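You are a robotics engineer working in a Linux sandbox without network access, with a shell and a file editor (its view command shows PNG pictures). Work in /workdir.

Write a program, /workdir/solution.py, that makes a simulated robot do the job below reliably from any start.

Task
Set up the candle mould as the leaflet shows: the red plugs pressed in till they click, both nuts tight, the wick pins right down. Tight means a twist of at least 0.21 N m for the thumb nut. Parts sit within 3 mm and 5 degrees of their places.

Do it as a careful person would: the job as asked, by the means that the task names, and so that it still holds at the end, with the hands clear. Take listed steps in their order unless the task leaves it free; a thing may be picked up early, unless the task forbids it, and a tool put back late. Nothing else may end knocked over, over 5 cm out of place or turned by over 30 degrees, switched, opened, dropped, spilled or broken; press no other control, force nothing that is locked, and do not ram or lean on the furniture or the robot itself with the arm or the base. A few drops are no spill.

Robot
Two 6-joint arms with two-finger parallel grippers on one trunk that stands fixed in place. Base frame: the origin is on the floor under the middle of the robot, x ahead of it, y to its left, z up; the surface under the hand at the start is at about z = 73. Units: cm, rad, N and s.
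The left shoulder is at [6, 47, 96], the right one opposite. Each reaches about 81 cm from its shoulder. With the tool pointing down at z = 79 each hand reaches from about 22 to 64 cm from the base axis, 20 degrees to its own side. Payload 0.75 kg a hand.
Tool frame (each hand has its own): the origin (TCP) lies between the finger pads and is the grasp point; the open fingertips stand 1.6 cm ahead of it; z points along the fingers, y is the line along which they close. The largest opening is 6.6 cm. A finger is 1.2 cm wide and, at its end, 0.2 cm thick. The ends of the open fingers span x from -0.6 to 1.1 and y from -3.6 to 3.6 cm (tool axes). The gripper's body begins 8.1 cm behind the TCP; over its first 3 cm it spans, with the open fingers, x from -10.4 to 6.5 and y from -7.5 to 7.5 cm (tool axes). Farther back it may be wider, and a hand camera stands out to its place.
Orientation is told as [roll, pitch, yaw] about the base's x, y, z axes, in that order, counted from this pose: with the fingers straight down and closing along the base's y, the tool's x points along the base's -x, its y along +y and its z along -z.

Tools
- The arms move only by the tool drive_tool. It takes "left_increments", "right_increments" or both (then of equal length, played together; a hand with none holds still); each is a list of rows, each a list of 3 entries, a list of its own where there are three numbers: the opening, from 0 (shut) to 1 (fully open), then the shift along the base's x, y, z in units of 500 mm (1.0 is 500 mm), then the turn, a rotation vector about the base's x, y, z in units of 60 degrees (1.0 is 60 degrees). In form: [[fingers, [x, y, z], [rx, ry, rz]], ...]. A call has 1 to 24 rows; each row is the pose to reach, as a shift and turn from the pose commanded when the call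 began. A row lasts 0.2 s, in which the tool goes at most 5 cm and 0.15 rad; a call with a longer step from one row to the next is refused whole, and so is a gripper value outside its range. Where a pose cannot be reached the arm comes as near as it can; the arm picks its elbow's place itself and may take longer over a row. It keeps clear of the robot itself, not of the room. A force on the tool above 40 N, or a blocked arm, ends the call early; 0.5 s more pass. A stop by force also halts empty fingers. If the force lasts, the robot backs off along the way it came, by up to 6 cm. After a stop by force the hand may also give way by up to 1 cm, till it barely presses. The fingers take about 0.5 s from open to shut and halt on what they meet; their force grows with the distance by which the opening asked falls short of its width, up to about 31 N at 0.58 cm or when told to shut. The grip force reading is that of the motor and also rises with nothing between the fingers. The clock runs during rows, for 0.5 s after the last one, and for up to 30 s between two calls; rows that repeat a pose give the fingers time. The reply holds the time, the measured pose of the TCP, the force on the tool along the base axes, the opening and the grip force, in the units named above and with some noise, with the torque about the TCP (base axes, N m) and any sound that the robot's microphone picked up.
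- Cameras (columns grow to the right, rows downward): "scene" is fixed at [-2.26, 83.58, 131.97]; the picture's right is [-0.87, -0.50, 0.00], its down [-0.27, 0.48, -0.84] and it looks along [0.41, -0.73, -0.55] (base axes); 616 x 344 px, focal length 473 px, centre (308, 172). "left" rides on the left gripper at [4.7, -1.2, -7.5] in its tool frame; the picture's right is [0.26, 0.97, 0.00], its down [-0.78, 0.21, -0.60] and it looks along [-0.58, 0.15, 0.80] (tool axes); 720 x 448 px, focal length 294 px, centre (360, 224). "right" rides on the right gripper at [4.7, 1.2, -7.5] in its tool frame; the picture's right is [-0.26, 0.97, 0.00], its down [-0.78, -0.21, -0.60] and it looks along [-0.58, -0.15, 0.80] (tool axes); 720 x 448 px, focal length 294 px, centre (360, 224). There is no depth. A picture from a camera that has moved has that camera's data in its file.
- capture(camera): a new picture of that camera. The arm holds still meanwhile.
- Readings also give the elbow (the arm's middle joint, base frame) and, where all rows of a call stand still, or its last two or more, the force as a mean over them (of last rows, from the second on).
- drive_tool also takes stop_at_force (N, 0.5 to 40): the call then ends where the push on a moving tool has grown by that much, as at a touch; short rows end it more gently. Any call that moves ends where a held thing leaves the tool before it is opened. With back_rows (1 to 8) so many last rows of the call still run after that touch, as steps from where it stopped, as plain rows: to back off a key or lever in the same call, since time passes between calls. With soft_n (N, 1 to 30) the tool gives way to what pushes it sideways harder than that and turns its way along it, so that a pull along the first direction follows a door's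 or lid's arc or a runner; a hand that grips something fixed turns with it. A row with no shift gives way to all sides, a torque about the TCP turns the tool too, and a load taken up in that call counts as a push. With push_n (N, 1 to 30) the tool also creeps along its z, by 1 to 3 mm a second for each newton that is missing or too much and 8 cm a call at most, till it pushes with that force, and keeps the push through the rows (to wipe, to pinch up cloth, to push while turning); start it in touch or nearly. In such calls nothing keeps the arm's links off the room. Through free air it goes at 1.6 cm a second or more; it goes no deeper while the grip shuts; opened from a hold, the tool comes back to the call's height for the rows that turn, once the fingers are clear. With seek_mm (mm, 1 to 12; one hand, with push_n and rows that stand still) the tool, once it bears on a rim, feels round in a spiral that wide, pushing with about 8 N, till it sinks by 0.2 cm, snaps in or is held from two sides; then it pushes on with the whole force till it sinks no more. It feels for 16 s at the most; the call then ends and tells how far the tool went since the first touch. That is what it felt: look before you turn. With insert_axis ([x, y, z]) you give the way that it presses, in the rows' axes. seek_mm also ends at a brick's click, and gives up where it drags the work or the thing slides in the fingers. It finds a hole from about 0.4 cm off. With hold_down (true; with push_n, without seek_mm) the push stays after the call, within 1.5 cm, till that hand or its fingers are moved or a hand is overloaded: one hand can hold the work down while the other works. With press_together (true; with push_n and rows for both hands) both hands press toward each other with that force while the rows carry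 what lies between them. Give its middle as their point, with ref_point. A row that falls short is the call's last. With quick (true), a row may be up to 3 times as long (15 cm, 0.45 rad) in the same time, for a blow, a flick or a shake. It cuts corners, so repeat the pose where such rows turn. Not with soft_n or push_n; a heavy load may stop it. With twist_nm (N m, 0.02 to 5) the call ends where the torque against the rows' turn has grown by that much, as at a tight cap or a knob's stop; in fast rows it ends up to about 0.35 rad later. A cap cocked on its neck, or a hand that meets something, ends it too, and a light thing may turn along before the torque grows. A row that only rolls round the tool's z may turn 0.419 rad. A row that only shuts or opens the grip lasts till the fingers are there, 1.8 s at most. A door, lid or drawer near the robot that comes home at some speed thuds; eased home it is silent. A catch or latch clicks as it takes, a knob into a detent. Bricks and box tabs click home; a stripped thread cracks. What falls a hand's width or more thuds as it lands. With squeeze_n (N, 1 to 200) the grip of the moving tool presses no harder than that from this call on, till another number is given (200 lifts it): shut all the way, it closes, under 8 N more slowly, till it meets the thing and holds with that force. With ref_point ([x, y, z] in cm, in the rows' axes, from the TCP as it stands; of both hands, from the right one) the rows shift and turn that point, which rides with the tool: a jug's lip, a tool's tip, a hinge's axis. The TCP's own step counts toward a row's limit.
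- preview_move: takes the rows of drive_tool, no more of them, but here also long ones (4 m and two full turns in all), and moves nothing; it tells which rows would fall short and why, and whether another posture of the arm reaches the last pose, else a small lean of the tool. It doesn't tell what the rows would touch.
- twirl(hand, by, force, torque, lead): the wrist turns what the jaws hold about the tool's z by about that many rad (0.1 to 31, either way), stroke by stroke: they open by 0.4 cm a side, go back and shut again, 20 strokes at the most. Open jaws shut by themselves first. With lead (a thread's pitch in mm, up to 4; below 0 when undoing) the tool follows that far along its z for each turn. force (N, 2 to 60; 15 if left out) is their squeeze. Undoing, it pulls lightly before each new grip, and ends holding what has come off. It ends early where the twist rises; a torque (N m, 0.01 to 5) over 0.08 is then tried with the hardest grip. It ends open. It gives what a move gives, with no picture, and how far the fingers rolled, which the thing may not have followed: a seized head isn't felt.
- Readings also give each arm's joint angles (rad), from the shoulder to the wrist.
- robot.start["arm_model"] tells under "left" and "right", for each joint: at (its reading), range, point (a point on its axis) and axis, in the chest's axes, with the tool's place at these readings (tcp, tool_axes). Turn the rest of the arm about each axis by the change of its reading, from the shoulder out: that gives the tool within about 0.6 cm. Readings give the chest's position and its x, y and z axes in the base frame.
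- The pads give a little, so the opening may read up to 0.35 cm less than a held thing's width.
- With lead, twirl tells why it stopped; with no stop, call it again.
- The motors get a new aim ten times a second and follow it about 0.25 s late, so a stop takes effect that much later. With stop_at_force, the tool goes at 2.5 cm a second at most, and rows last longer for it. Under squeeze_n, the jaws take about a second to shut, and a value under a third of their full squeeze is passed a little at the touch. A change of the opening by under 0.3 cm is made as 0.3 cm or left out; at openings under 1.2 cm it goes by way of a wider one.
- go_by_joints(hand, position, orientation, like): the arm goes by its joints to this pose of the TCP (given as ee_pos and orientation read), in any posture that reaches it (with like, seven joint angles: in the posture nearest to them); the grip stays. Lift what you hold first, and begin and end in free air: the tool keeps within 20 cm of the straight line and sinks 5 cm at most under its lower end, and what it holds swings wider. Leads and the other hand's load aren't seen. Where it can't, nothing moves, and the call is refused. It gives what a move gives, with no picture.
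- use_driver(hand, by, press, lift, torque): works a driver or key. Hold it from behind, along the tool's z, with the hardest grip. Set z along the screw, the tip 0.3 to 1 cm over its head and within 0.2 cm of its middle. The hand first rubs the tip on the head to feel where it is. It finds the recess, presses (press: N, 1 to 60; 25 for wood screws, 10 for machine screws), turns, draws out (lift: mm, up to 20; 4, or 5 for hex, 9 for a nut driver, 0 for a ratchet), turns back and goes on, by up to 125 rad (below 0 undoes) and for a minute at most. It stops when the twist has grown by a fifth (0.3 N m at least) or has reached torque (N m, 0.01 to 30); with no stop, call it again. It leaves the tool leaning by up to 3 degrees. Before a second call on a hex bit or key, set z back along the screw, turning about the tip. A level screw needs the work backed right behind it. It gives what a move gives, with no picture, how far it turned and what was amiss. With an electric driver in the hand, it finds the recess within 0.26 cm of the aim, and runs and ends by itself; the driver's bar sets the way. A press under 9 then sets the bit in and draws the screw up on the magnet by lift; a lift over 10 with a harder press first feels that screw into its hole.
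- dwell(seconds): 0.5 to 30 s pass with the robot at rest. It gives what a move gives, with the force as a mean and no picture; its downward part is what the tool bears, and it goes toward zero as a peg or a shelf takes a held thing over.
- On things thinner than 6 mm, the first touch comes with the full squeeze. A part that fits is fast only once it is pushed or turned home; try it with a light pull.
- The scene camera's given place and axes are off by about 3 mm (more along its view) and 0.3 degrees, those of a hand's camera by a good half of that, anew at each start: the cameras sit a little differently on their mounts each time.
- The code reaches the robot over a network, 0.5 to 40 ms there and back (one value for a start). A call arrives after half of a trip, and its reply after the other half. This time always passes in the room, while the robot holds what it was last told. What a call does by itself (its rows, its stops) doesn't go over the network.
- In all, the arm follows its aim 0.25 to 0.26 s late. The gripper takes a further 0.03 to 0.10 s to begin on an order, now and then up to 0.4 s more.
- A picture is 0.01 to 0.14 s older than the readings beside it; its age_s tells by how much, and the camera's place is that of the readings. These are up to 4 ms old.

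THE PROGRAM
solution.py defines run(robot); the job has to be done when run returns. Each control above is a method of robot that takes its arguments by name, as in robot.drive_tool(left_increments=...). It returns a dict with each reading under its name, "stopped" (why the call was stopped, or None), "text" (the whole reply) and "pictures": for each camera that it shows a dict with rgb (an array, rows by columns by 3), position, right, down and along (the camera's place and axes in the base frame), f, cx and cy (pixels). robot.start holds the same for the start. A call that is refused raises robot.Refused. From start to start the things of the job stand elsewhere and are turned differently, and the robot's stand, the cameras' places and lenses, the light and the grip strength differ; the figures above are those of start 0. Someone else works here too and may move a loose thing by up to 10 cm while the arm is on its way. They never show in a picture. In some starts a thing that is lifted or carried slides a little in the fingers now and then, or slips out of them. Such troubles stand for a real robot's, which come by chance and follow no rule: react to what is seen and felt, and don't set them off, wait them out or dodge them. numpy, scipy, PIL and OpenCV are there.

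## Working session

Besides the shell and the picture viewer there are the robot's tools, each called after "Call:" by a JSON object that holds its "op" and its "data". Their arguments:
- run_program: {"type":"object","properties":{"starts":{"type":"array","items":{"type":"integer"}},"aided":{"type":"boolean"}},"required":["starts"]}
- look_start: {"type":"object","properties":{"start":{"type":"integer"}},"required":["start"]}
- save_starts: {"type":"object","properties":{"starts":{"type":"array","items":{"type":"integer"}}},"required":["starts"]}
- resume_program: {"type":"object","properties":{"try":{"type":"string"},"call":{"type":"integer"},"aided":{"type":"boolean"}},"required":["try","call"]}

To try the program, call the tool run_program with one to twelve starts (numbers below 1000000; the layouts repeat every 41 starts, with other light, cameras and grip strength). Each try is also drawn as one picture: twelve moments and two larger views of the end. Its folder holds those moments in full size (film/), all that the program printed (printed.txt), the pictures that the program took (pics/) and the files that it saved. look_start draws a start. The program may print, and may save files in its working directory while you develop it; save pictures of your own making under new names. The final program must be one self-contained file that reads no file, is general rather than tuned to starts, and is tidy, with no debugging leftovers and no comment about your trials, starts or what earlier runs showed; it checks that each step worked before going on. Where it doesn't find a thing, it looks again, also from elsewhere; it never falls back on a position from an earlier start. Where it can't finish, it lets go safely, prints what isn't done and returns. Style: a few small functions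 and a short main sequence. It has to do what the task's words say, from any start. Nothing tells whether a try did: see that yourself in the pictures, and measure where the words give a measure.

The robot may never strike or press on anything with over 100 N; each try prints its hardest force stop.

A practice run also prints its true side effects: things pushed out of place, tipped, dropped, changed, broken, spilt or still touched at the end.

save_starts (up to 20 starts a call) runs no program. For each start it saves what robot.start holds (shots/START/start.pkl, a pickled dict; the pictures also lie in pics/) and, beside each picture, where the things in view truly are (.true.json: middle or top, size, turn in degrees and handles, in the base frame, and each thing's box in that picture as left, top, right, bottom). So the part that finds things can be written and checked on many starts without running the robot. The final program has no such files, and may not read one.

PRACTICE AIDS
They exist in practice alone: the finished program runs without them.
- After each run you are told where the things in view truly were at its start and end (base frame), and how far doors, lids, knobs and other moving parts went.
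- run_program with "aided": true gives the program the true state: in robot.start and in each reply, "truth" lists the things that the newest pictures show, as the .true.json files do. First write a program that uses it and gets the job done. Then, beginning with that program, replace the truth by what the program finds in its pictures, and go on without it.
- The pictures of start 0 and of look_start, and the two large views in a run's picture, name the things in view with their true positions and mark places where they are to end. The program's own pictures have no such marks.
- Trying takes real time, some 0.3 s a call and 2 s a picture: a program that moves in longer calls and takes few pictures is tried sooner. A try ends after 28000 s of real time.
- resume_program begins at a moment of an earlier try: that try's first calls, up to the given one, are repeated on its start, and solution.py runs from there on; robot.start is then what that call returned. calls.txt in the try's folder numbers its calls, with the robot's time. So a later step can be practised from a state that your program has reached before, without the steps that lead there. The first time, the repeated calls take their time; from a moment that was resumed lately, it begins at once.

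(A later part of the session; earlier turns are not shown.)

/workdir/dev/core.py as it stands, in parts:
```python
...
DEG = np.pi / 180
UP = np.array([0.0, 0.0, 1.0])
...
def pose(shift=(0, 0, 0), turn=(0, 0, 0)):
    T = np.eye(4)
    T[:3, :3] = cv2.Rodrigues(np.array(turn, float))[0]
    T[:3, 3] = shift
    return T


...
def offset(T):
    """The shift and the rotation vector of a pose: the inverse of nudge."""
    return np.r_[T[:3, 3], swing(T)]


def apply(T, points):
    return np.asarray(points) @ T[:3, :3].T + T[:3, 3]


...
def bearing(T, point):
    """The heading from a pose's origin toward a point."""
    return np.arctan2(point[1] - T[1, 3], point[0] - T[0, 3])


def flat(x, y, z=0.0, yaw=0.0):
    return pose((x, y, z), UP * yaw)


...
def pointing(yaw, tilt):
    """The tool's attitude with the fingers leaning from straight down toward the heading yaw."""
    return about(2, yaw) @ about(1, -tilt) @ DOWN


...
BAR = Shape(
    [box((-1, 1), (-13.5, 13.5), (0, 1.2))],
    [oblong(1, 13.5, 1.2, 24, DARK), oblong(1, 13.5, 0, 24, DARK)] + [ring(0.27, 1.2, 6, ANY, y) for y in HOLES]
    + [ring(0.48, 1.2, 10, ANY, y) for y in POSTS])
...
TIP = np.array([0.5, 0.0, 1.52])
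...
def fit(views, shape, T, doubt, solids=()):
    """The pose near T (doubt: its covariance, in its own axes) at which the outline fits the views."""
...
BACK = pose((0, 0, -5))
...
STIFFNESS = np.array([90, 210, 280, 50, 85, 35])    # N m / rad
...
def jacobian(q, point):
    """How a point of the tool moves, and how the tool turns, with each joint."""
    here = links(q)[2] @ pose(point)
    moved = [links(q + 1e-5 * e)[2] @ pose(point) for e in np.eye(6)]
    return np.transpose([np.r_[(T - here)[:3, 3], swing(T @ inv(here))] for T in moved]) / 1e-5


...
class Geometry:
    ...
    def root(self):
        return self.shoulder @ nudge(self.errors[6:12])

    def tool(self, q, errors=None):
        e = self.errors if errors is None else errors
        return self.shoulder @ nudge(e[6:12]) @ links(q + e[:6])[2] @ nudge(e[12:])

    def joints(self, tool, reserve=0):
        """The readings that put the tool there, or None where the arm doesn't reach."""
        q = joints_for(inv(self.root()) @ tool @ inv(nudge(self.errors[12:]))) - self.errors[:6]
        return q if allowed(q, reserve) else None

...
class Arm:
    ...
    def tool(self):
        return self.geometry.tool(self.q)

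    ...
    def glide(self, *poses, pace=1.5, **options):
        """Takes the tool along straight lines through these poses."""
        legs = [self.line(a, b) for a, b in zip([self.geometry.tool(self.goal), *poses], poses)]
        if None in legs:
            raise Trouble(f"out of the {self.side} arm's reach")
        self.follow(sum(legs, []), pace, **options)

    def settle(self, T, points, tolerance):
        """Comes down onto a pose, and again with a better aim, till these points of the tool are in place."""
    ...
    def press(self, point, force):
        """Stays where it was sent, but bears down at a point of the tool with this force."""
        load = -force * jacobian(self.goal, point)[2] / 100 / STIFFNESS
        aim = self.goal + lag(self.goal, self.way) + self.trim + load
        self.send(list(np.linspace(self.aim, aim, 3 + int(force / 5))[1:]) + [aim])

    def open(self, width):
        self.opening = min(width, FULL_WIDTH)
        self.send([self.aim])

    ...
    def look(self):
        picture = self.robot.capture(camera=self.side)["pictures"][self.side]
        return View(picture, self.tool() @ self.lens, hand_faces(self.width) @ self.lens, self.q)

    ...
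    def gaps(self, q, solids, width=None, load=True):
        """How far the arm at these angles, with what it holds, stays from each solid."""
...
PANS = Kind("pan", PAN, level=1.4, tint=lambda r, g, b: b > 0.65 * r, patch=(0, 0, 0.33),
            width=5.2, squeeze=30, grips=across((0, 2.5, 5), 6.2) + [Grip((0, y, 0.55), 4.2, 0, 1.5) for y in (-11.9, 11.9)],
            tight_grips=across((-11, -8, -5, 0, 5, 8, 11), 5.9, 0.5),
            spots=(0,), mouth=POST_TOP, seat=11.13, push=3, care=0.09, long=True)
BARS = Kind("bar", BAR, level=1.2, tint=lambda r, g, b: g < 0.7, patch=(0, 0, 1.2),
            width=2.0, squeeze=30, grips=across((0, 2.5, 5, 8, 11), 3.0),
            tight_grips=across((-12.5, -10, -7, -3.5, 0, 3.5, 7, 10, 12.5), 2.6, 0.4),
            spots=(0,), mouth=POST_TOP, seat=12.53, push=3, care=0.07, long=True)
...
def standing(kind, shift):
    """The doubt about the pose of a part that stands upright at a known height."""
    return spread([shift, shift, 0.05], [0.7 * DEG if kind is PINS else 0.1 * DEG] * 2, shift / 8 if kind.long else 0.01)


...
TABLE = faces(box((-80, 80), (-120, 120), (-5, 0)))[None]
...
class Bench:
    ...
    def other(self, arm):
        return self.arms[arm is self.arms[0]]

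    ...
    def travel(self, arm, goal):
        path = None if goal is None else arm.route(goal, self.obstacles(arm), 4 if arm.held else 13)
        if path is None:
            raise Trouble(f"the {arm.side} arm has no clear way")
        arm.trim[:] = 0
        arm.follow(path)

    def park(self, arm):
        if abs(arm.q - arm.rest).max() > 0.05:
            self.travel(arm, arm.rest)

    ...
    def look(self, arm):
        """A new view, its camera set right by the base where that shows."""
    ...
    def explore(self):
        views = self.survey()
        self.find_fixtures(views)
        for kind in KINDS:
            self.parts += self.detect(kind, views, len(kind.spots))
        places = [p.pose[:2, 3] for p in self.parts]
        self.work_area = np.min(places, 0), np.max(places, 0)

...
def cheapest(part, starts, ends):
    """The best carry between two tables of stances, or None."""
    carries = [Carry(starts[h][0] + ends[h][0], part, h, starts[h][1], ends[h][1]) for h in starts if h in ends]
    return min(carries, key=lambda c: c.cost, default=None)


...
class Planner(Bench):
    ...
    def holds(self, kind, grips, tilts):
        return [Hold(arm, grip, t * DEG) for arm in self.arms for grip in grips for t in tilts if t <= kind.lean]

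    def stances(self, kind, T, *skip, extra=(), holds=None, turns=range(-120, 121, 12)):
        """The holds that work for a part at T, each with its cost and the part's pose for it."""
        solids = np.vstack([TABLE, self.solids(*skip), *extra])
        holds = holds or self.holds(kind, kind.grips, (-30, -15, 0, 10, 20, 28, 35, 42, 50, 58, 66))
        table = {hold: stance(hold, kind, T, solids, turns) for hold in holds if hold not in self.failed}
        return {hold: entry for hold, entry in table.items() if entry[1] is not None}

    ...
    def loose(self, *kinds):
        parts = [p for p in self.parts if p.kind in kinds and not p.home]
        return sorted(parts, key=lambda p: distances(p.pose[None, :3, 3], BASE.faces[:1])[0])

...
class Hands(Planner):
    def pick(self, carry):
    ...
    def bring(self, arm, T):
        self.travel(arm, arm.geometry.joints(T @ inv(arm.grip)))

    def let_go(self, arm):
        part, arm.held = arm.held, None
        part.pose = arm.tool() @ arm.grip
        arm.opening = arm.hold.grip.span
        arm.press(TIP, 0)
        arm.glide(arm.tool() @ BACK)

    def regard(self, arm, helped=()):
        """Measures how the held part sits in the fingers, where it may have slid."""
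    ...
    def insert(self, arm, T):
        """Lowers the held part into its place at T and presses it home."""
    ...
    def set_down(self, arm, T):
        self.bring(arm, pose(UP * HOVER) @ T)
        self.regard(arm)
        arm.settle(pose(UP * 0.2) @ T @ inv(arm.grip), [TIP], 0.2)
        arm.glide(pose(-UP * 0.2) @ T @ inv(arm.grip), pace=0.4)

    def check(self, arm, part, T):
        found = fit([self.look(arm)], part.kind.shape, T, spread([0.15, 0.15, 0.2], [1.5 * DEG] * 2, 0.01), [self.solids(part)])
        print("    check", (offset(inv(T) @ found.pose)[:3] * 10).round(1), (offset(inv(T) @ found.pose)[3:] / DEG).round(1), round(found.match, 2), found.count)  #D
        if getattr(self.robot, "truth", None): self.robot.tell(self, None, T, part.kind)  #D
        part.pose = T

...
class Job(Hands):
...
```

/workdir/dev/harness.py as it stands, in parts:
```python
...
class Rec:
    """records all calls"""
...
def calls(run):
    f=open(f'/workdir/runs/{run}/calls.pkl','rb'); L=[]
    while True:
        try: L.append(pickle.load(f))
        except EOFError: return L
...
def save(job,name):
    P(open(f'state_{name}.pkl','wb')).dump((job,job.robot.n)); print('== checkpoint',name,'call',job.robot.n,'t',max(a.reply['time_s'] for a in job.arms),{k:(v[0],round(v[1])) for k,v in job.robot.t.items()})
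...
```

View /workdir/v/lay.png

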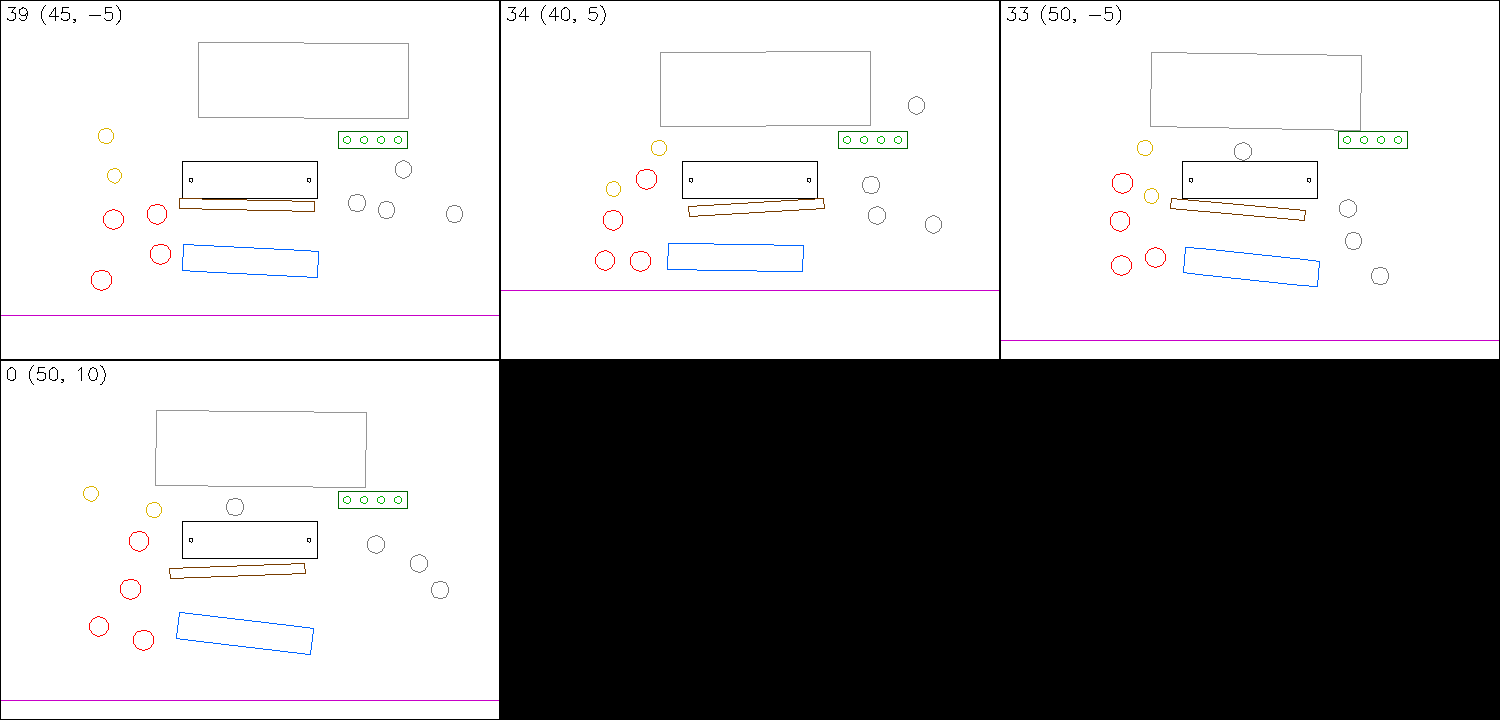

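```bash
cd /workdir; cat > solution.py <<'E'
import os
for v in ('OMP_NUM_THREADS','OPENBLAS_NUM_THREADS'): os.environ[v]='1'
import sys; sys.path.insert(0,'/workdir/dev')
from core import *
from harness import *
cv2.setNumThreads(1)
def poke(j,part,points):
    solids=np.vstack([TABLE,j.solids(part)]); options=[]
    for arm in j.arms:
        for tilt in (10,20,30,40):
            for turn in (-40,-20,0,20,40):
                att=pointing(bearing(arm.geometry.root(),points[0])+turn*DEG,tilt*DEG)@pose(-TIP)
                att=pose(UP*0.52*np.sin(tilt*DEG))@att
                qs=[arm.geometry.joints(pose(p)@att@B,1) for p in points for B in (np.eye(4),BACK)]
                if all(q is not None for q in qs):
                    options.append((min(min(arm.gaps(q,solids,0).min() for q in qs),0.8)-tilt/100-abs(turn)/400,arm,att))
    return max(options,key=lambda o:o[0])
def tr(r,name): print('   TRUTH',[(t['centre'],t['yaw'],t['tilt']) for t in r.truth if t['name']==name])
def run(robot):
    r=Rec(robot); so=sys.stdout; sys.stdout=open('log.txt','w',buffering=1)
    try:
        j=Job(r); j.explore(); save(j,'explored')
        bar=j.loose(BARS)[0]; pan=j.loose(PANS)[0]
        if bar.pose[0,3]>-5.9:
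          for force in (2,5):
            p=apply(bar.pose,(0,0,1.2)); e=p+(-2,0,0)
            s,arm,att=poke(j,bar,[p,e]); print('poke',s,arm.side,offset(att))
            j.park(j.other(arm)); arm.opening=0; j.travel(arm,arm.geometry.joints(pose(p)@att@BACK)); j.look(arm); tr(r,'wick bar')
            arm.settle(pose(p+UP*.3)@att,[TIP],0.2); arm.glide(pose(p)@att,pace=.4); arm.press(TIP,force)
            print('  pressed',apply(arm.tool(),TIP)-p,arm.reply[arm.side+'_contact_force'])
            arm.trim+=-force * jacobian(arm.goal, TIP)[2] / 100 / STIFFNESS
            arm.glide(pose(e)@att,pace=.5); print('  dragged',apply(arm.tool(),TIP)-p,arm.reply[arm.side+'_contact_force'])
            arm.trim[:]=0; arm.glide(pose(e)@att@BACK); v=j.look(arm); tr(r,'wick bar')
            f=fit([v],BAR,pose((-1,0,0))@bar.pose,standing(BARS,1),[j.solids(bar)]); print(offset(f.pose),f.match,f.count); bar.pose=f.pose
        else:
            st=j.stances(PANS,pan.pose,pan,holds=j.holds(PANS,PANS.grips[-2:],(-30,-15,0,10,20,28,35)))
            c=cheapest(pan,st,j.stances(PANS,flat(0,0,PANS.seat),pan,holds=st)); c.end=c.start
            arm=c.hold.arm; j.pick(c); j.look(arm); tr(r,'pouring pan'); j.bring(arm,pose(UP*10)@c.start); j.regard(arm); tr(r,'pouring pan'); j.set_down(arm,c.start); tr(r,'pouring pan'); j.let_go(arm); j.check(arm,pan,c.start)
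    except Trouble as e:
        print('TROUBLE',e); print('TROUBLE',e,file=so); save(j,'trouble')
    finally: sys.stdout=so
E
```

```text
(no output)
```

Call:
{"op": "run_program", "data": {"starts": [39,34,6], "aided": true}}

```text
start 39: the program ran to its end; ended at 154 s after 77 calls; force stops 0; side effects: none; picture: runs/024_start39/film.png
truly, at the start (base frame, cm): pouring pan middle [29.0, -5.1, 73.7], turned -93.0 degrees; wick bar middle [40.2, -4.4, 73.6], turned -91.0 degrees; mould tube middle [39.2, -32.3, 77.2], turned -122.0 degrees; wick pin middle [53.2, -24.5, 80.0], turned -90.0 degrees; mould tube middle [38.4, -45.9, 77.2], turned 152.0 degrees; wick pin middle [53.2, -27.9, 80.0], turned -90.0 degrees; mould tube middle [47.3, -35.7, 77.2], turned 48.0 degrees; wick pin middle [53.2, -31.3, 80.0], turned -90.0 degrees; mould tube middle [40.6, -26.4, 77.2], turned 83.0 degrees; wick pin middle [53.2, -34.7, 80.0], turned -90.0 degrees; rubber plug middle [25.2, 24.7, 74.2], turned -98.0 degrees; rubber plug middle [30.4, 12.9, 74.2], turned 169.0 degrees; rubber plug middle [37.3, 22.3, 74.2], turned -63.0 degrees; rubber plug middle [38.4, 13.6, 74.2], turned -34.0 degrees; thumb nut middle [54.0, 23.8, 73.7], turned -63.0 degrees; thumb nut middle [46.1, 22.1, 73.7], turned -146.0 degrees
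truly, at the end (base frame, cm): pouring pan middle [29.0, -5.1, 73.7], turned -93.0 degrees; wick bar middle [40.2, -4.4, 73.6], turned -90.0 degrees; mould tube middle [39.2, -32.3, 77.2], turned -122.0 degrees; mould tube middle [38.4, -45.9, 77.2], turned 152.0 degrees; mould tube middle [40.6, -26.4, 77.2], turned 83.0 degrees; wick pin middle [53.2, -34.7, 80.0], turned -90.0 degrees; rubber plug middle [25.2, 24.7, 74.2], turned -98.0 degrees; rubber plug middle [30.4, 12.9, 74.2], turned 169.0 degrees; rubber plug middle [37.3, 22.3, 74.2], turned -63.0 degrees; rubber plug middle [38.4, 13.6, 74.2], turned -34.0 degrees; thumb nut middle [54.0, 23.8, 73.7], turned -63.0 degrees; thumb nut middle [46.1, 22.1, 73.7], turned -146.0 degrees; mould leaflet middle [67.7, -15.8, 86.3], turned -89.0 degrees

start 34: the program ran to its end; ended at 142 s after 73 calls; force stops 0; side effects: none; picture: runs/024_start34/film.png
truly, at the start (base frame, cm): pouring pan middle [24.7, 7.9, 73.7], turned -91.0 degrees; wick bar middle [34.7, 3.7, 73.6], turned -87.0 degrees; mould tube middle [31.3, -31.7, 77.2], turned -7.0 degrees; wick pin middle [48.2, -14.5, 80.0], turned -90.0 degrees; mould tube middle [33.1, -20.4, 77.2], turned -77.0 degrees; wick pin middle [48.2, -17.9, 80.0], turned -90.0 degrees; mould tube middle [55.1, -28.3, 77.2], turned 58.0 degrees; wick pin middle [48.2, -21.3, 80.0], turned -90.0 degrees; mould tube middle [39.2, -19.2, 77.2], turned -126.0 degrees; wick pin middle [48.2, -24.7, 80.0], turned -90.0 degrees; rubber plug middle [24.1, 34.0, 74.2], turned -109.0 degrees; rubber plug middle [24.0, 26.9, 74.2], turned -76.0 degrees; rubber plug middle [32.2, 32.4, 74.2], turned -92.0 degrees; rubber plug middle [40.4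, 25.7, 74.2], turned -85.0 degrees; thumb nut middle [38.4, 32.3, 73.7], turned 126.0 degrees; thumb nut middle [46.6, 23.2, 73.7], turned -96.0 degrees
truly, at the end (base frame, cm): pouring pan middle [24.7, 7.9, 73.7], turned -91.0 degrees; wick bar middle [33.2, 3.7, 74.0], turned -87.0 degrees; mould tube middle [31.3, -31.7, 77.2], turned -7.0 degrees; wick pin middle [48.2, -14.5, 80.0], turned -90.0 degrees; mould tube middle [33.1, -20.4, 77.2], turned -77.0 degrees; wick pin middle [48.2, -17.9, 80.0], turned -90.0 degrees; mould tube middle [55.1, -28.3, 77.2], turned 58.0 degrees; wick pin middle [48.2, -21.3, 80.0], turned -90.0 degrees; mould tube middle [39.2, -19.2, 77.2], turned -126.0 degrees; wick pin middle [48.2, -24.7, 80.0], turned -90.0 degrees; rubber plug middle [24.1, 34.0, 74.2], turned -109.0 degrees; rubber plug middle [24.0, 26.9, 74.2], turned -76.0 degrees; rubber plug middle [32.2, 32.4, 74.2], turned -92.0 degrees; rubber plug middle [40.4, 25.7, 74.2], turned -85.0 degrees; thumb nut middle [38.4, 32.3, 73.7], turned 126.0 degrees; thumb nut middle [46.6, 23.2, 73.7], turned -96.0 degrees

start 6: the program ran to its end; ended at 139 s after 73 calls; force stops 0; side effects: none; picture: runs/024_start6/film.png
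truly, at the start (base frame, cm): pouring pan middle [24.6, -12.2, 73.7], turned -89.0 degrees; wick bar middle [31.3, -13.0, 73.6], turned -85.0 degrees; mould tube middle [35.3, -37.4, 77.2], turned -131.0 degrees; wick pin middle [53.2, -29.5, 80.0], turned -90.0 degrees; mould tube middle [47.1, -40.5, 77.2], turned -156.0 degrees; wick pin middle [53.2, -32.9, 80.0], turned -90.0 degrees; mould tube middle [52.3, -20.1, 77.2], turned -142.0 degrees; wick pin middle [53.2, -36.3, 80.0], turned -90.0 degrees; mould tube middle [59.9, -40.3, 77.2], turned 52.0 degrees; wick pin middle [53.2, -39.7, 80.0], turned -90.0 degrees; rubber plug middle [26.7, 17.0, 74.2], turned -23.0 degrees; rubber plug middle [25.7, 6.3, 74.2], turned -156.0 degrees; rubber plug middle [34.7, 20.6, 74.2], turned -118.0 degrees; rubber plug middle [40.4, 11.2, 74.2], turned -62.0 degrees; thumb nut middle [42.5, 19.1, 73.7], turned -73.0 degrees; thumb nut middle [50.8, 15.7, 73.7], turned 142.0 degrees
truly, at the end (base frame, cm): pouring pan middle [24.5, -12.2, 73.7], turned -89.0 degrees; wick bar middle [31.3, -13.0, 73.6], turned -85.0 degrees; mould tube middle [35.3, -37.4, 77.2], turned -131.0 degrees; wick pin middle [53.2, -29.5, 80.0], turned -90.0 degrees; mould tube middle [47.1, -40.5, 77.2], turned -156.0 degrees; wick pin middle [53.2, -32.9, 80.0], turned -90.0 degrees; mould tube middle [52.3, -20.1, 77.2], turned -142.0 degrees; wick pin middle [53.2, -36.3, 80.0], turned -90.0 degrees; mould tube middle [59.9, -40.3, 77.2], turned 52.0 degrees; wick pin middle [53.2, -39.7, 80.0], turned -90.0 degrees; rubber plug middle [26.7, 17.0, 74.2], turned -23.0 degrees; rubber plug middle [34.7, 20.6, 74.2], turned -118.0 degrees; rubber plug middle [40.4, 11.2, 74.2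], turned -62.0 degrees; thumb nut middle [42.5, 19.1, 73.7], turned -73.0 degrees; thumb nut middle [50.8, 15.7, 73.7], turned 142.0 degrees; mould leaflet middle [67.3, -11.2, 86.3], turned -92.0 degrees
```

```bash
cd /workdir; for d in runs/024_*; do echo $d; grep -v found $d/log.txt | cut -c1-250; done
```

```text
runs/024_start34
left tips [0.08 0.04 0.04] 0.9 base [38.93  4.62 -0.45 -0.04  0.04  0.04] 0.92 133
right tips [-0.02 -0.27 -0.25] 0.92 base [ 1.77  1.28  0.59  0.01 -0.03 -0.03] 0.9 150
leaflet [10.96 -3.05  0.02  0.    0.    0.02] 0.9 block [  8.02 -24.48   0.08   0.    -0.     0.  ] 0.84
== checkpoint explored call 54 t 90.1 {'cpu': (0, 4), 'go_by_joints': (2, 2), 'drive_tool': (28, 82), 'capture': (24, 35)}
poke 0.7000000000000001 left [ 0.13 -0.19  1.67  1.41  2.63 -0.12]
   TRUTH [([34.7, 3.7, 73.6], -87.0, 0)]
       settle [1.9]
  pressed [-0.04 -0.09  0.22] [-0.5, 2.3, 5.5]
  dragged [-2.01  0.05 -0.06] [1.3, -2.3, -1.8]
   TRUTH [([34.7, 3.8, 73.6], -87.0, 0)]
[-6.28 -2.4   0.04  0.   -0.    0.05] 0.37122364611181513 37
poke 0.7000000000000001 left [ 0.12 -0.19  1.67  1.44  2.61 -0.13]
   TRUTH [([34.7, 3.8, 73.6], -87.0, 0)]
       settle [2.5, 1.9]
  pressed [ 0.22 -0.08  0.19] [-0.4, 0.8, 8.3]
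  dragged [-2.11  0.36 -0.63] [1.5, -2.2, -1.7]
   TRUTH [([33.2, 3.7, 74.0], -87.0, 90)]
[-6.98 -2.31  0.05  0.   -0.    0.06] 0.701138052249527 32
runs/024_start39
left tips [-0.05  0.17  0.12] 0.96 base [45.91 -5.5   0.49  0.01 -0.03 -0.01] 0.99 169
right tips [ 0.01  0.01 -0.11] 0.9 base [-1.27  0.18 -0.71 -0.01  0.02  0.04] 0.97 164
leaflet [ 12.82 -10.85  -0.01   0.     0.     0.01] 0.95 block [  8.01 -24.47   0.03   0.    -0.    -0.  ] 0.87
== checkpoint explored call 54 t 89.4 {'cpu': (0, 4), 'go_by_joints': (2, 2), 'drive_tool': (28, 83), 'capture': (24, 34)}
poke 0.48875932693481444 left [-0.03  0.04  1.78  1.34  2.49 -0.24]
   TRUTH [([40.2, -4.4, 73.6], -91.0, 0)]
       settle [0.5]
  pressed [ 0.07 -0.05  0.33] [-1.2, 0.8, 3.7]
  dragged [-2.09  0.16 -0.23] [1.7, -3.5, -2.0]
   TRUTH [([40.1, -4.4, 73.6], -90.0, 0)]
[-5.72 -0.13  0.05  0.   -0.    0.03] 0.36441292366342376 42
poke 0.7000000000000001 right [ 0.14  0.18  1.67 -1.29  2.69  0.11]
   TRUTH [([40.1, -4.4, 73.6], -90.0, 0)]
       settle [2.2, 1.3]
  pressed [0.09 0.05 0.19] [-1.7, -1.4, 8.4]
  dragged [-2.01 -0.39 -0.57] [1.8, 0.7, -1.5]
   TRUTH [([40.2, -4.4, 73.6], -90.0, 0)]
[-5.86  1.71  0.06  0.   -0.    0.01] 0.36734332174750134 48
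runs/024_start6
left tips [ 0.13 -0.08 -0.04] 0.92 base [45.46 -8.18 -1.29  0.03  0.01  0.  ] 0.96 174
right tips [ 0.01  0.16 -0.17] 0.98 base [-2.06 -3.43 -1.43 -0.    0.07 -0.03] 0.98 174
leaflet [12.5  -0.8  -0.02  0.    0.   -0.04] 0.9 block [  7.99 -24.52   0.02   0.     0.    -0.  ] 0.8
== checkpoint explored call 55 t 91.1 {'cpu': (0, 4), 'go_by_joints': (2, 1), 'drive_tool': (29, 85), 'capture': (24, 35)}
  pick pan [-20.6  -2.2  -0. ] right tilt 10 11.9 hd -179 moved [-0.1   0.01  0.08] 1.0 101 to [-20.6  -2.2  -0. ] hd -179 cost 3.0 t 120.3
       settle [0.8]
    width 3.49 33.1 off [-0.07  0.07  0.12]
   TRUTH [([24.5, -12.3, 75.6], -89.0, 0)]
    in hand [0.9 1.  0.3] [-0.3 -0.5  0.1] [0.9, 0.82] 51 base [(0.0, 0)] [0. 0. 0.]
         true-est [-0.5  0.3 -0.8] -89.0 0
   TRUTH [([24.4, -12.4, 83.2], -89.0, 0)]
    in hand [-0.3  0.2  0.1] [0.  0.5 0. ] [1.0, 1.0] 50 base [(0.0, 0)] [0. 0. 0.]
         true-est [-0.6  0.5 -0. ] -89.0 0
       settle [2.0]
   TRUTH [([24.5, -12.2, 73.7], -89.0, 0)]
    check [-0.3  0.6  0.8] [-0.2  0.3  0.1] 0.99 95
         true-est [-1.2 -0.4  0.2] -89.0 0
```

```bash
cd /workdir; for f in runs/01[89]*/log.txt runs/02*/log.txt; do awk '/  pick /{k=$2} /check/{print k,$0}' $f; done | sort | cut -c1-80 | awk '{printf "%s%s",$0,(NR%2?" | ":"\n")}' | tr -s ' '; echo; grep -h -A1 "  pick" runs/01[89]*/log.txt runs/02*/log.txt | grep pick | sed 's/.*pick \([a-z]*\).*moved \(\[.*\]\) \([0-9.]*\) \([0-9]*\) to.*/\1 \3 \4/' | sort | tr '\n' ';'; echo;  for f in runs/01[89]*/log.txt runs/02*/log.txt; do awk '/  pick /{k=$2} /width/{print k,$2}' $f; done | sort | uniq -c | tr -s ' \n' ' '
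```

```text
 == checkpoint explored call 54 t 88.2 {'cpu': (0, 5), 'go_by_joints': (2, 2), ' | == checkpoint explored call 54 t 89.4 {'cpu': (0, 4), 'go_by_joints': (2, 2), '
 == checkpoint explored call 54 t 90.1 {'cpu': (0, 4), 'go_by_joints': (2, 2), ' | == checkpoint explored call 54 t 91.4 {'cpu': (0, 5), 'go_by_joints': (2, 3), '
 == checkpoint explored call 54 t 92.0 {'cpu': (0, 6), 'go_by_joints': (2, 2), ' | == checkpoint explored call 55 t 90.2 {'cpu': (0, 5), 'go_by_joints': (2, 2), '
 == checkpoint explored call 55 t 91.1 {'cpu': (0, 4), 'go_by_joints': (2, 1), ' | == checkpoint explored call 55 t 92.0 {'cpu': (0, 5), 'go_by_joints': (2, 2), '
 == checkpoint explored call 55 t 92.9 {'cpu': (0, 5), 'go_by_joints': (2, 2), ' | bar check [ 0. -0.3 1.5] [-0.6 0.8 0.2] 0.96 82
bar check [ 0.5 -0.1 0.3] [-0.1 -0.7 -0. ] 0.48 97 | bar check [ 0.5 -0.2 4.9] [ 1.9 -0.6 -0.1] 0.49 91
bar check [ 2. -1.4 0.4] [-0.1 -0.8 -0.2] 0.83 118 | bar check [-0.3 1.2 2.7] [-0.7 1.1 0.1] 0.68 82
bar == checkpoint bar call 305 t 536.4 {'cpu': (0, 71), 'go_by_joints': (2, 2), | bar == checkpoint bar call 343 t 657.0 {'cpu': (0, 73), 'go_by_joints': (2, 2), 
bar == checkpoint trouble call 232 t 429.3 {'cpu': (0, 71), 'go_by_joints': (2, | bar == checkpoint trouble call 301 t 546.1 {'cpu': (0, 65), 'go_by_joints': (2, 
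nut check [ 0.2 0. -0.1] [-0.1 0.6 0. ] 0.85 65 | nut check [ 0.2 -0.1 -0.4] [0.2 0.4 0. ] 0.8 65
nut check [ 0.3 0.2 -0.2] [ 0.2 0.8 -0. ] 0.77 65 | nut check [ 0.4 0.1 -2. ] [0.2 0.4 0. ] 0.88 46
nut check [ 0.4 0.1 -2.4] [-0. 0.5 0. ] 0.87 45 | nut check [ 0.5 -0.2 -0.6] [0.3 0.3 0. ] 0.83 65
nut check [ 0.6 -0.7 0.1] [0.5 0.8 0. ] 0.82 46 | nut check [ 0.9 -0.4 -1.1] [ 0.8 0.6 -0. ] 0.76 44
nut == checkpoint A call 498 t 1020.3 {'cpu': (0, 5), 'drive_tool': (132, 559), | nut == checkpoint A2 call 654 t 1423.2 {'cpu': (0, 9), 'drive_tool': (264, 1391)
nut == checkpoint B call 606 t 1287.3 {'cpu': (0, 8), 'drive_tool': (223, 1037), | nut == checkpoint nut call 680 t 1466.5 {'cpu': (0, 10), 'drive_tool': (283, 147
nut == checkpoint on call 381 t 724.9 {'cpu': (0, 2), 'drive_tool': (32, 88), 'c | nut == checkpoint on-11 call 360 t 685.9 {'cpu': (0, 1), 'drive_tool': (14, 41),
nut == checkpoint on-11 call 361 t 687.7 {'cpu': (0, 1), 'drive_tool': (15, 55), | nut == checkpoint trouble call 360 t 685.9 {'cpu': (0, 1), 'drive_tool': (14, 41
nut == checkpoint trouble call 461 t 942.3 {'cpu': (0, 3), 'drive_tool': (101, 5 | pan check [ 0.3 -0.6 -0.6] [0.5 0.3 0.1] 1.0 78
pan check [-0.1 -0.1 -1. ] [0.3 0.5 0.1] 1.0 80 | pan check [-0.3 0.6 0.8] [-0.2 0.3 0.1] 0.99 95
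pan check [-0.7 -0.4 -1.1] [0. 0.2 0.1] 0.94 81 | pan == checkpoint pan call 283 t 499.6 {'cpu': (0, 70), 'go_by_joints': (2, 2), 
pan == checkpoint pan call 290 t 525.9 {'cpu': (0, 65), 'go_by_joints': (2, 2), | pan == checkpoint pan call 320 t 617.4 {'cpu': (0, 72), 'go_by_joints': (2, 2), 
pin check [ 0.2 -0.1 0. ] [ 0. 0.5 -0. ] 1.0 8 | pin check [ 0.3 -0.1 0. ] [ 0.2 0.6 -0. ] 1.0 8
pin check [ 0.3 -0.2 0. ] [ 0.3 0.7 -0. ] 1.0 8 | pin check [ 0.5 -0. 0. ] [ 0.2 1.1 -0. ] 1.0 8
pin == checkpoint pin call 770 t 1643.3 {'cpu': (0, 17), 'drive_tool': (357, 182 | plug check [ 0.1 -0.2 0.3] [ 0.2 0. -0. ] 0.81 52
plug check [-0.2 -0.2 0.3] [-0.1 -0. -0. ] 0.76 43 | plug check [-0.2 -0.3 0.7] [-0.1 0.5 -0. ] 0.98 52
plug check [-0.3 0. 0.1] [ 0.1 0.4 -0. ] 0.87 43 | plug check [-0.3 0.1 -0. ] [ 0.1 0.6 -0. ] 0.89 44
plug check [-0.3 -0.2 0.2] [0.1 0.6 0. ] 0.75 46 | plug check [-0.3 -0.2 0.3] [0. 0.5 0. ] 0.95 52
plug check [-0.4 0. 0.1] [0. 0.4 0. ] 0.82 43 | plug check [-0.4 -0.2 0.1] [-0.2 0.6 -0. ] 0.92 44
plug check [-0.4 -0.2 0.5] [-0.2 -0.5 0. ] 0.88 43 | plug check [-0.4 -0.2 0.6] [0.3 0.7 0. ] 0.81 52
plug check [-0.5 0. 0.3] [ 0.1 0.3 -0. ] 0.9 52 | plug check [-0.5 -0. 0.2] [-0. 0.8 0. ] 0.85 44
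plug check [-0.5 -0.1 0.3] [0.2 0.6 0. ] 0.91 46 | plug check [-0.5 -0.2 0.2] [-0. 0.3 0. ] 0.84 43
plug check [-0.5 -0.2 0.4] [-0.1 0.4 -0. ] 0.82 44 | plug check [-0.5 -0.3 0.7] [-0.1 -0.6 -0. ] 0.84 43
plug check [-0.6 0.1 0.2] [ 0.3 0.6 -0. ] 0.93 44 | plug check [-0.6 -0. 0.6] [-0. -0.3 -0. ] 0.78 43
plug check [-0.6 -0. 0.7] [ 0.1 0.3 -0. ] 0.9 52 | plug check [-0.6 -0.3 0.2] [-0.1 0.4 0. ] 0.84 43
plug check [-0.6 -0.4 0.3] [-0.1 0.3 -0. ] 0.84 43 | plug check [-0.7 0.5 -0.3] [0.1 0.1 0. ] 0.9 68
plug check [-0.8 -0.8 -0.7] [0.5 0.2 0. ] 0.82 69 | plug check [-1.1 0.8 -0.5] [0.1 0.1 0. ] 0.82 69
plug check [-1.2 -1. -0.7] [0.2 0.3 0. ] 0.86 69 | plug check [-1.7 -0.1 -0.2] [ 0.1 0.2 -0. ] 0.88 69
plug == checkpoint plug call 129 t 248.6 {'cpu': (0, 53), 'go_by_joints': (2, 2) | plug == checkpoint plug call 135 t 264.2 {'cpu': (0, 62), 'go_by_joints': (2, 3)
plug == checkpoint plug call 178 t 328.2 {'cpu': (0, 63), 'go_by_joints': (2, 2) | plug == checkpoint plug call 183 t 341.7 {'cpu': (0, 56), 'go_by_joints': (2, 2)
plug == checkpoint plug call 193 t 377.0 {'cpu': (0, 61), 'go_by_joints': (2, 2) | plug == checkpoint trouble call 116 t 222.0 {'cpu': (0, 43), 'go_by_joints': (3,
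tube check [ 0.1 -0.1 0.1] [ 0. -0.3 -0. ] 0.99 84 | tube check [ 0.1 -0.7 -0.3] [-0.1 -0.4 -0. ] 0.99 84
tube check [ 0.2 0.2 -0.1] [-0. -0.3 -0. ] 0.97 84 | tube check [ 0.3 -0.5 0.3] [-0. -0.3 -0. ] 0.98 84
tube check [ 0.4 -0.4 -0. ] [-0. -0.3 -0. ] 1.0 84 | tube check [ 1. -0.1 0.3] [-0.2 -0.2 -0. ] 0.72 79
tube check [-0. -0.1 0.3] [-0. -0.2 -0. ] 0.98 84 | tube check [-0. -0.4 -0.4] [-0. -0.5 -0. ] 0.94 84
tube check [-0.1 -0.4 0.4] [ 0.1 -0.1 0. ] 0.99 84 | tube check [-0.2 0. 0.1] [-0.1 -0.3 -0. ] 0.99 84
tube check [-0.2 -0.1 0.6] [ 0.1 -0.4 -0. ] 0.98 84 | tube check [-0.4 -0.1 0.2] [-0.1 -0.3 -0. ] 0.98 84
tube check [0.1 0.6 0.8] [ 0. -0.2 -0. ] 0.96 84 | tube check [0.2 0.1 0.2] [ 0.1 -0.3 -0. ] 0.92 84
tube check [0.2 0.2 0.3] [ 0.1 -0.3 -0. ] 0.99 84 | tube check [0.4 0.2 0. ] [ 0. -0. -0.] 0.96 84
tube check [0.4 0.2 0.6] [ 0. -0.1 -0. ] 0.99 84 | tube == checkpoint trouble call 248 t 443.5 {'cpu': (0, 59), 'go_by_joints': (2,
tube == checkpoint tube call 217 t 401.4 {'cpu': (0, 69), 'go_by_joints': (2, 3) | tube == checkpoint tube call 260 t 459.7 {'cpu': (0, 68), 'go_by_joints': (2, 2)
tube == checkpoint tube call 266 t 481.8 {'cpu': (0, 62), 'go_by_joints': (2, 2) | tube == checkpoint tube call 297 t 573.6 {'cpu': (0, 70), 'go_by_joints': (2, 2)

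bar 0.34 97;bar 0.65 99;bar 0.71 110;bar 0.78 110;bar 0.96 82;bar 0.98 82;nut 0.8 65;nut 0.84 65;nut 0.85 65;nut 0.89 65;pan 0.9 86;pan 0.95 83;pan 1.0 101;pan 1.0 86;pin 0.78 29;pin 0.85 27;pin 0.86 29;pin 0.93 27;plug 0.73 60;plug 0.79 69;plug 0.83 69;plug 0.84 69;plug 0.85 68;plug 0.87 68;plug 0.87 69;plug 0.87 69;plug 0.88 60;plug 0.88 60;plug 0.88 61;plug 0.88 69;plug 0.89 64;plug 0.89 68;plug 0.89 68;plug 0.89 68;plug 0.89 69;plug 0.9 60;plug 0.9 60;plug 0.9 61;plug 0.9 61;plug 0.9 61;plug 0.91 60;plug 0.91 60;plug 0.91 61;plug 0.92 60;plug 0.92 63;plug 0.93 60;tube 0.73 58;tube 0.87 89;tube 0.89 76;tube 0.93 93;tube 0.93 96;tube 0.93 96;tube 0.93 96;tube 0.94 96;tube 0.94 96;tube 0.95 96;tube 0.95 96;tube 0.95 96;tube 0.95 96;tube 0.96 96;tube 0.97 90;tube 0.97 95;tube 0.99 89;tube 0.99 90;
 3 bar 1.88 1 bar 1.89 1 bar 1.93 4 nut 2.72 1 pan 3.49 1 pan 5.14 1 pan 5.15 1 pan 5.17 2 pin 1.23 2 pin 1.26 1 plug 2.49 5 plug 2.52 3 plug 2.55 1 plug 2.56 1 plug 2.58 3 plug 2.59 1 plug 2.6 1 plug 2.61 1 plug 2.62 2 plug 2.63 1 plug 2.65 2 plug 2.67 1 plug 2.68 1 plug 2.69 1 plug 2.71 1 plug 2.72 1 plug 2.74 1 plug 3.03 1 tube 3.27 2 tube 3.28 3 tube 3.29 1 tube 3.32 2 tube 3.33 1 tube 3.34 3 tube 3.35 1 tube 3.36 3 tube 3.37 1 tube 3.38 
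```

```bash
cd /workdir; grep -A22 "pick bar" runs/018_start2/log.txt | cut -c1-200 | head -40; cd dev; python3 - <<'E'
from harness import *
L=calls('018_start2'); last=None
for n,(name,k,r) in enumerate(L):
    b=[(t['centre'],t['yaw']) for t in (r.get('truth') or []) if t['name']=='wick bar']
    if b and b!=last: print(n,name,k.get('camera'),[x[2]['time_s'] for x in L[:n+1] if 'time_s' in x[2]][-1],b); last=b
    if b and 250<n<310: print('   seen',n)
E
```

```text
  pick bar [-7.8 -7.3  0. ] right tilt 35 5 hd -4 moved [-0.53  0.27  0.05] 0.34 97 to [ 0.   0.  12.5] hd 0 cost 1.0 t 532.5
  found bar [-7.86  1.67] 0.84 336
TROUBLE no way to bring a bar to its place
== checkpoint trouble call 301 t 546.1 {'cpu': (0, 65), 'go_by_joints': (2, 2), 'drive_tool': (235, 1149), 'capture': (64, 90)}
0 start None 0.0 [([37.4, -12.3, 73.6], -94.0)]
   seen 251
   seen 252
   seen 253
   seen 254
   seen 255
   seen 256
   seen 257
   seen 258
   seen 259
   seen 260
   seen 261
   seen 262
   seen 263
   seen 264
   seen 265
   seen 266
   seen 267
   seen 268
   seen 269
   seen 270
   seen 271
   seen 272
   seen 273
   seen 274
   seen 275
   seen 276
   seen 277
   seen 278
   seen 279
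   seen 280
   seen 281
   seen 282
   seen 283
   seen 284
   seen 285
   seen 286
   seen 287
   seen 288
   seen 289
   seen 290
   seen 291
292 drive_tool None 532.5 [([37.4, -5.8, 73.6], -94.0)]
   seen 292
293 capture right 532.5 [([37.4, -5.7, 73.6], -94.0)]
   seen 293
294 drive_tool None 537.8 [([37.4, -3.3, 73.6], -94.0)]
   seen 294
   seen 295
   seen 296
   seen 297
   seen 298
   seen 299
   seen 300
   seen 301
```

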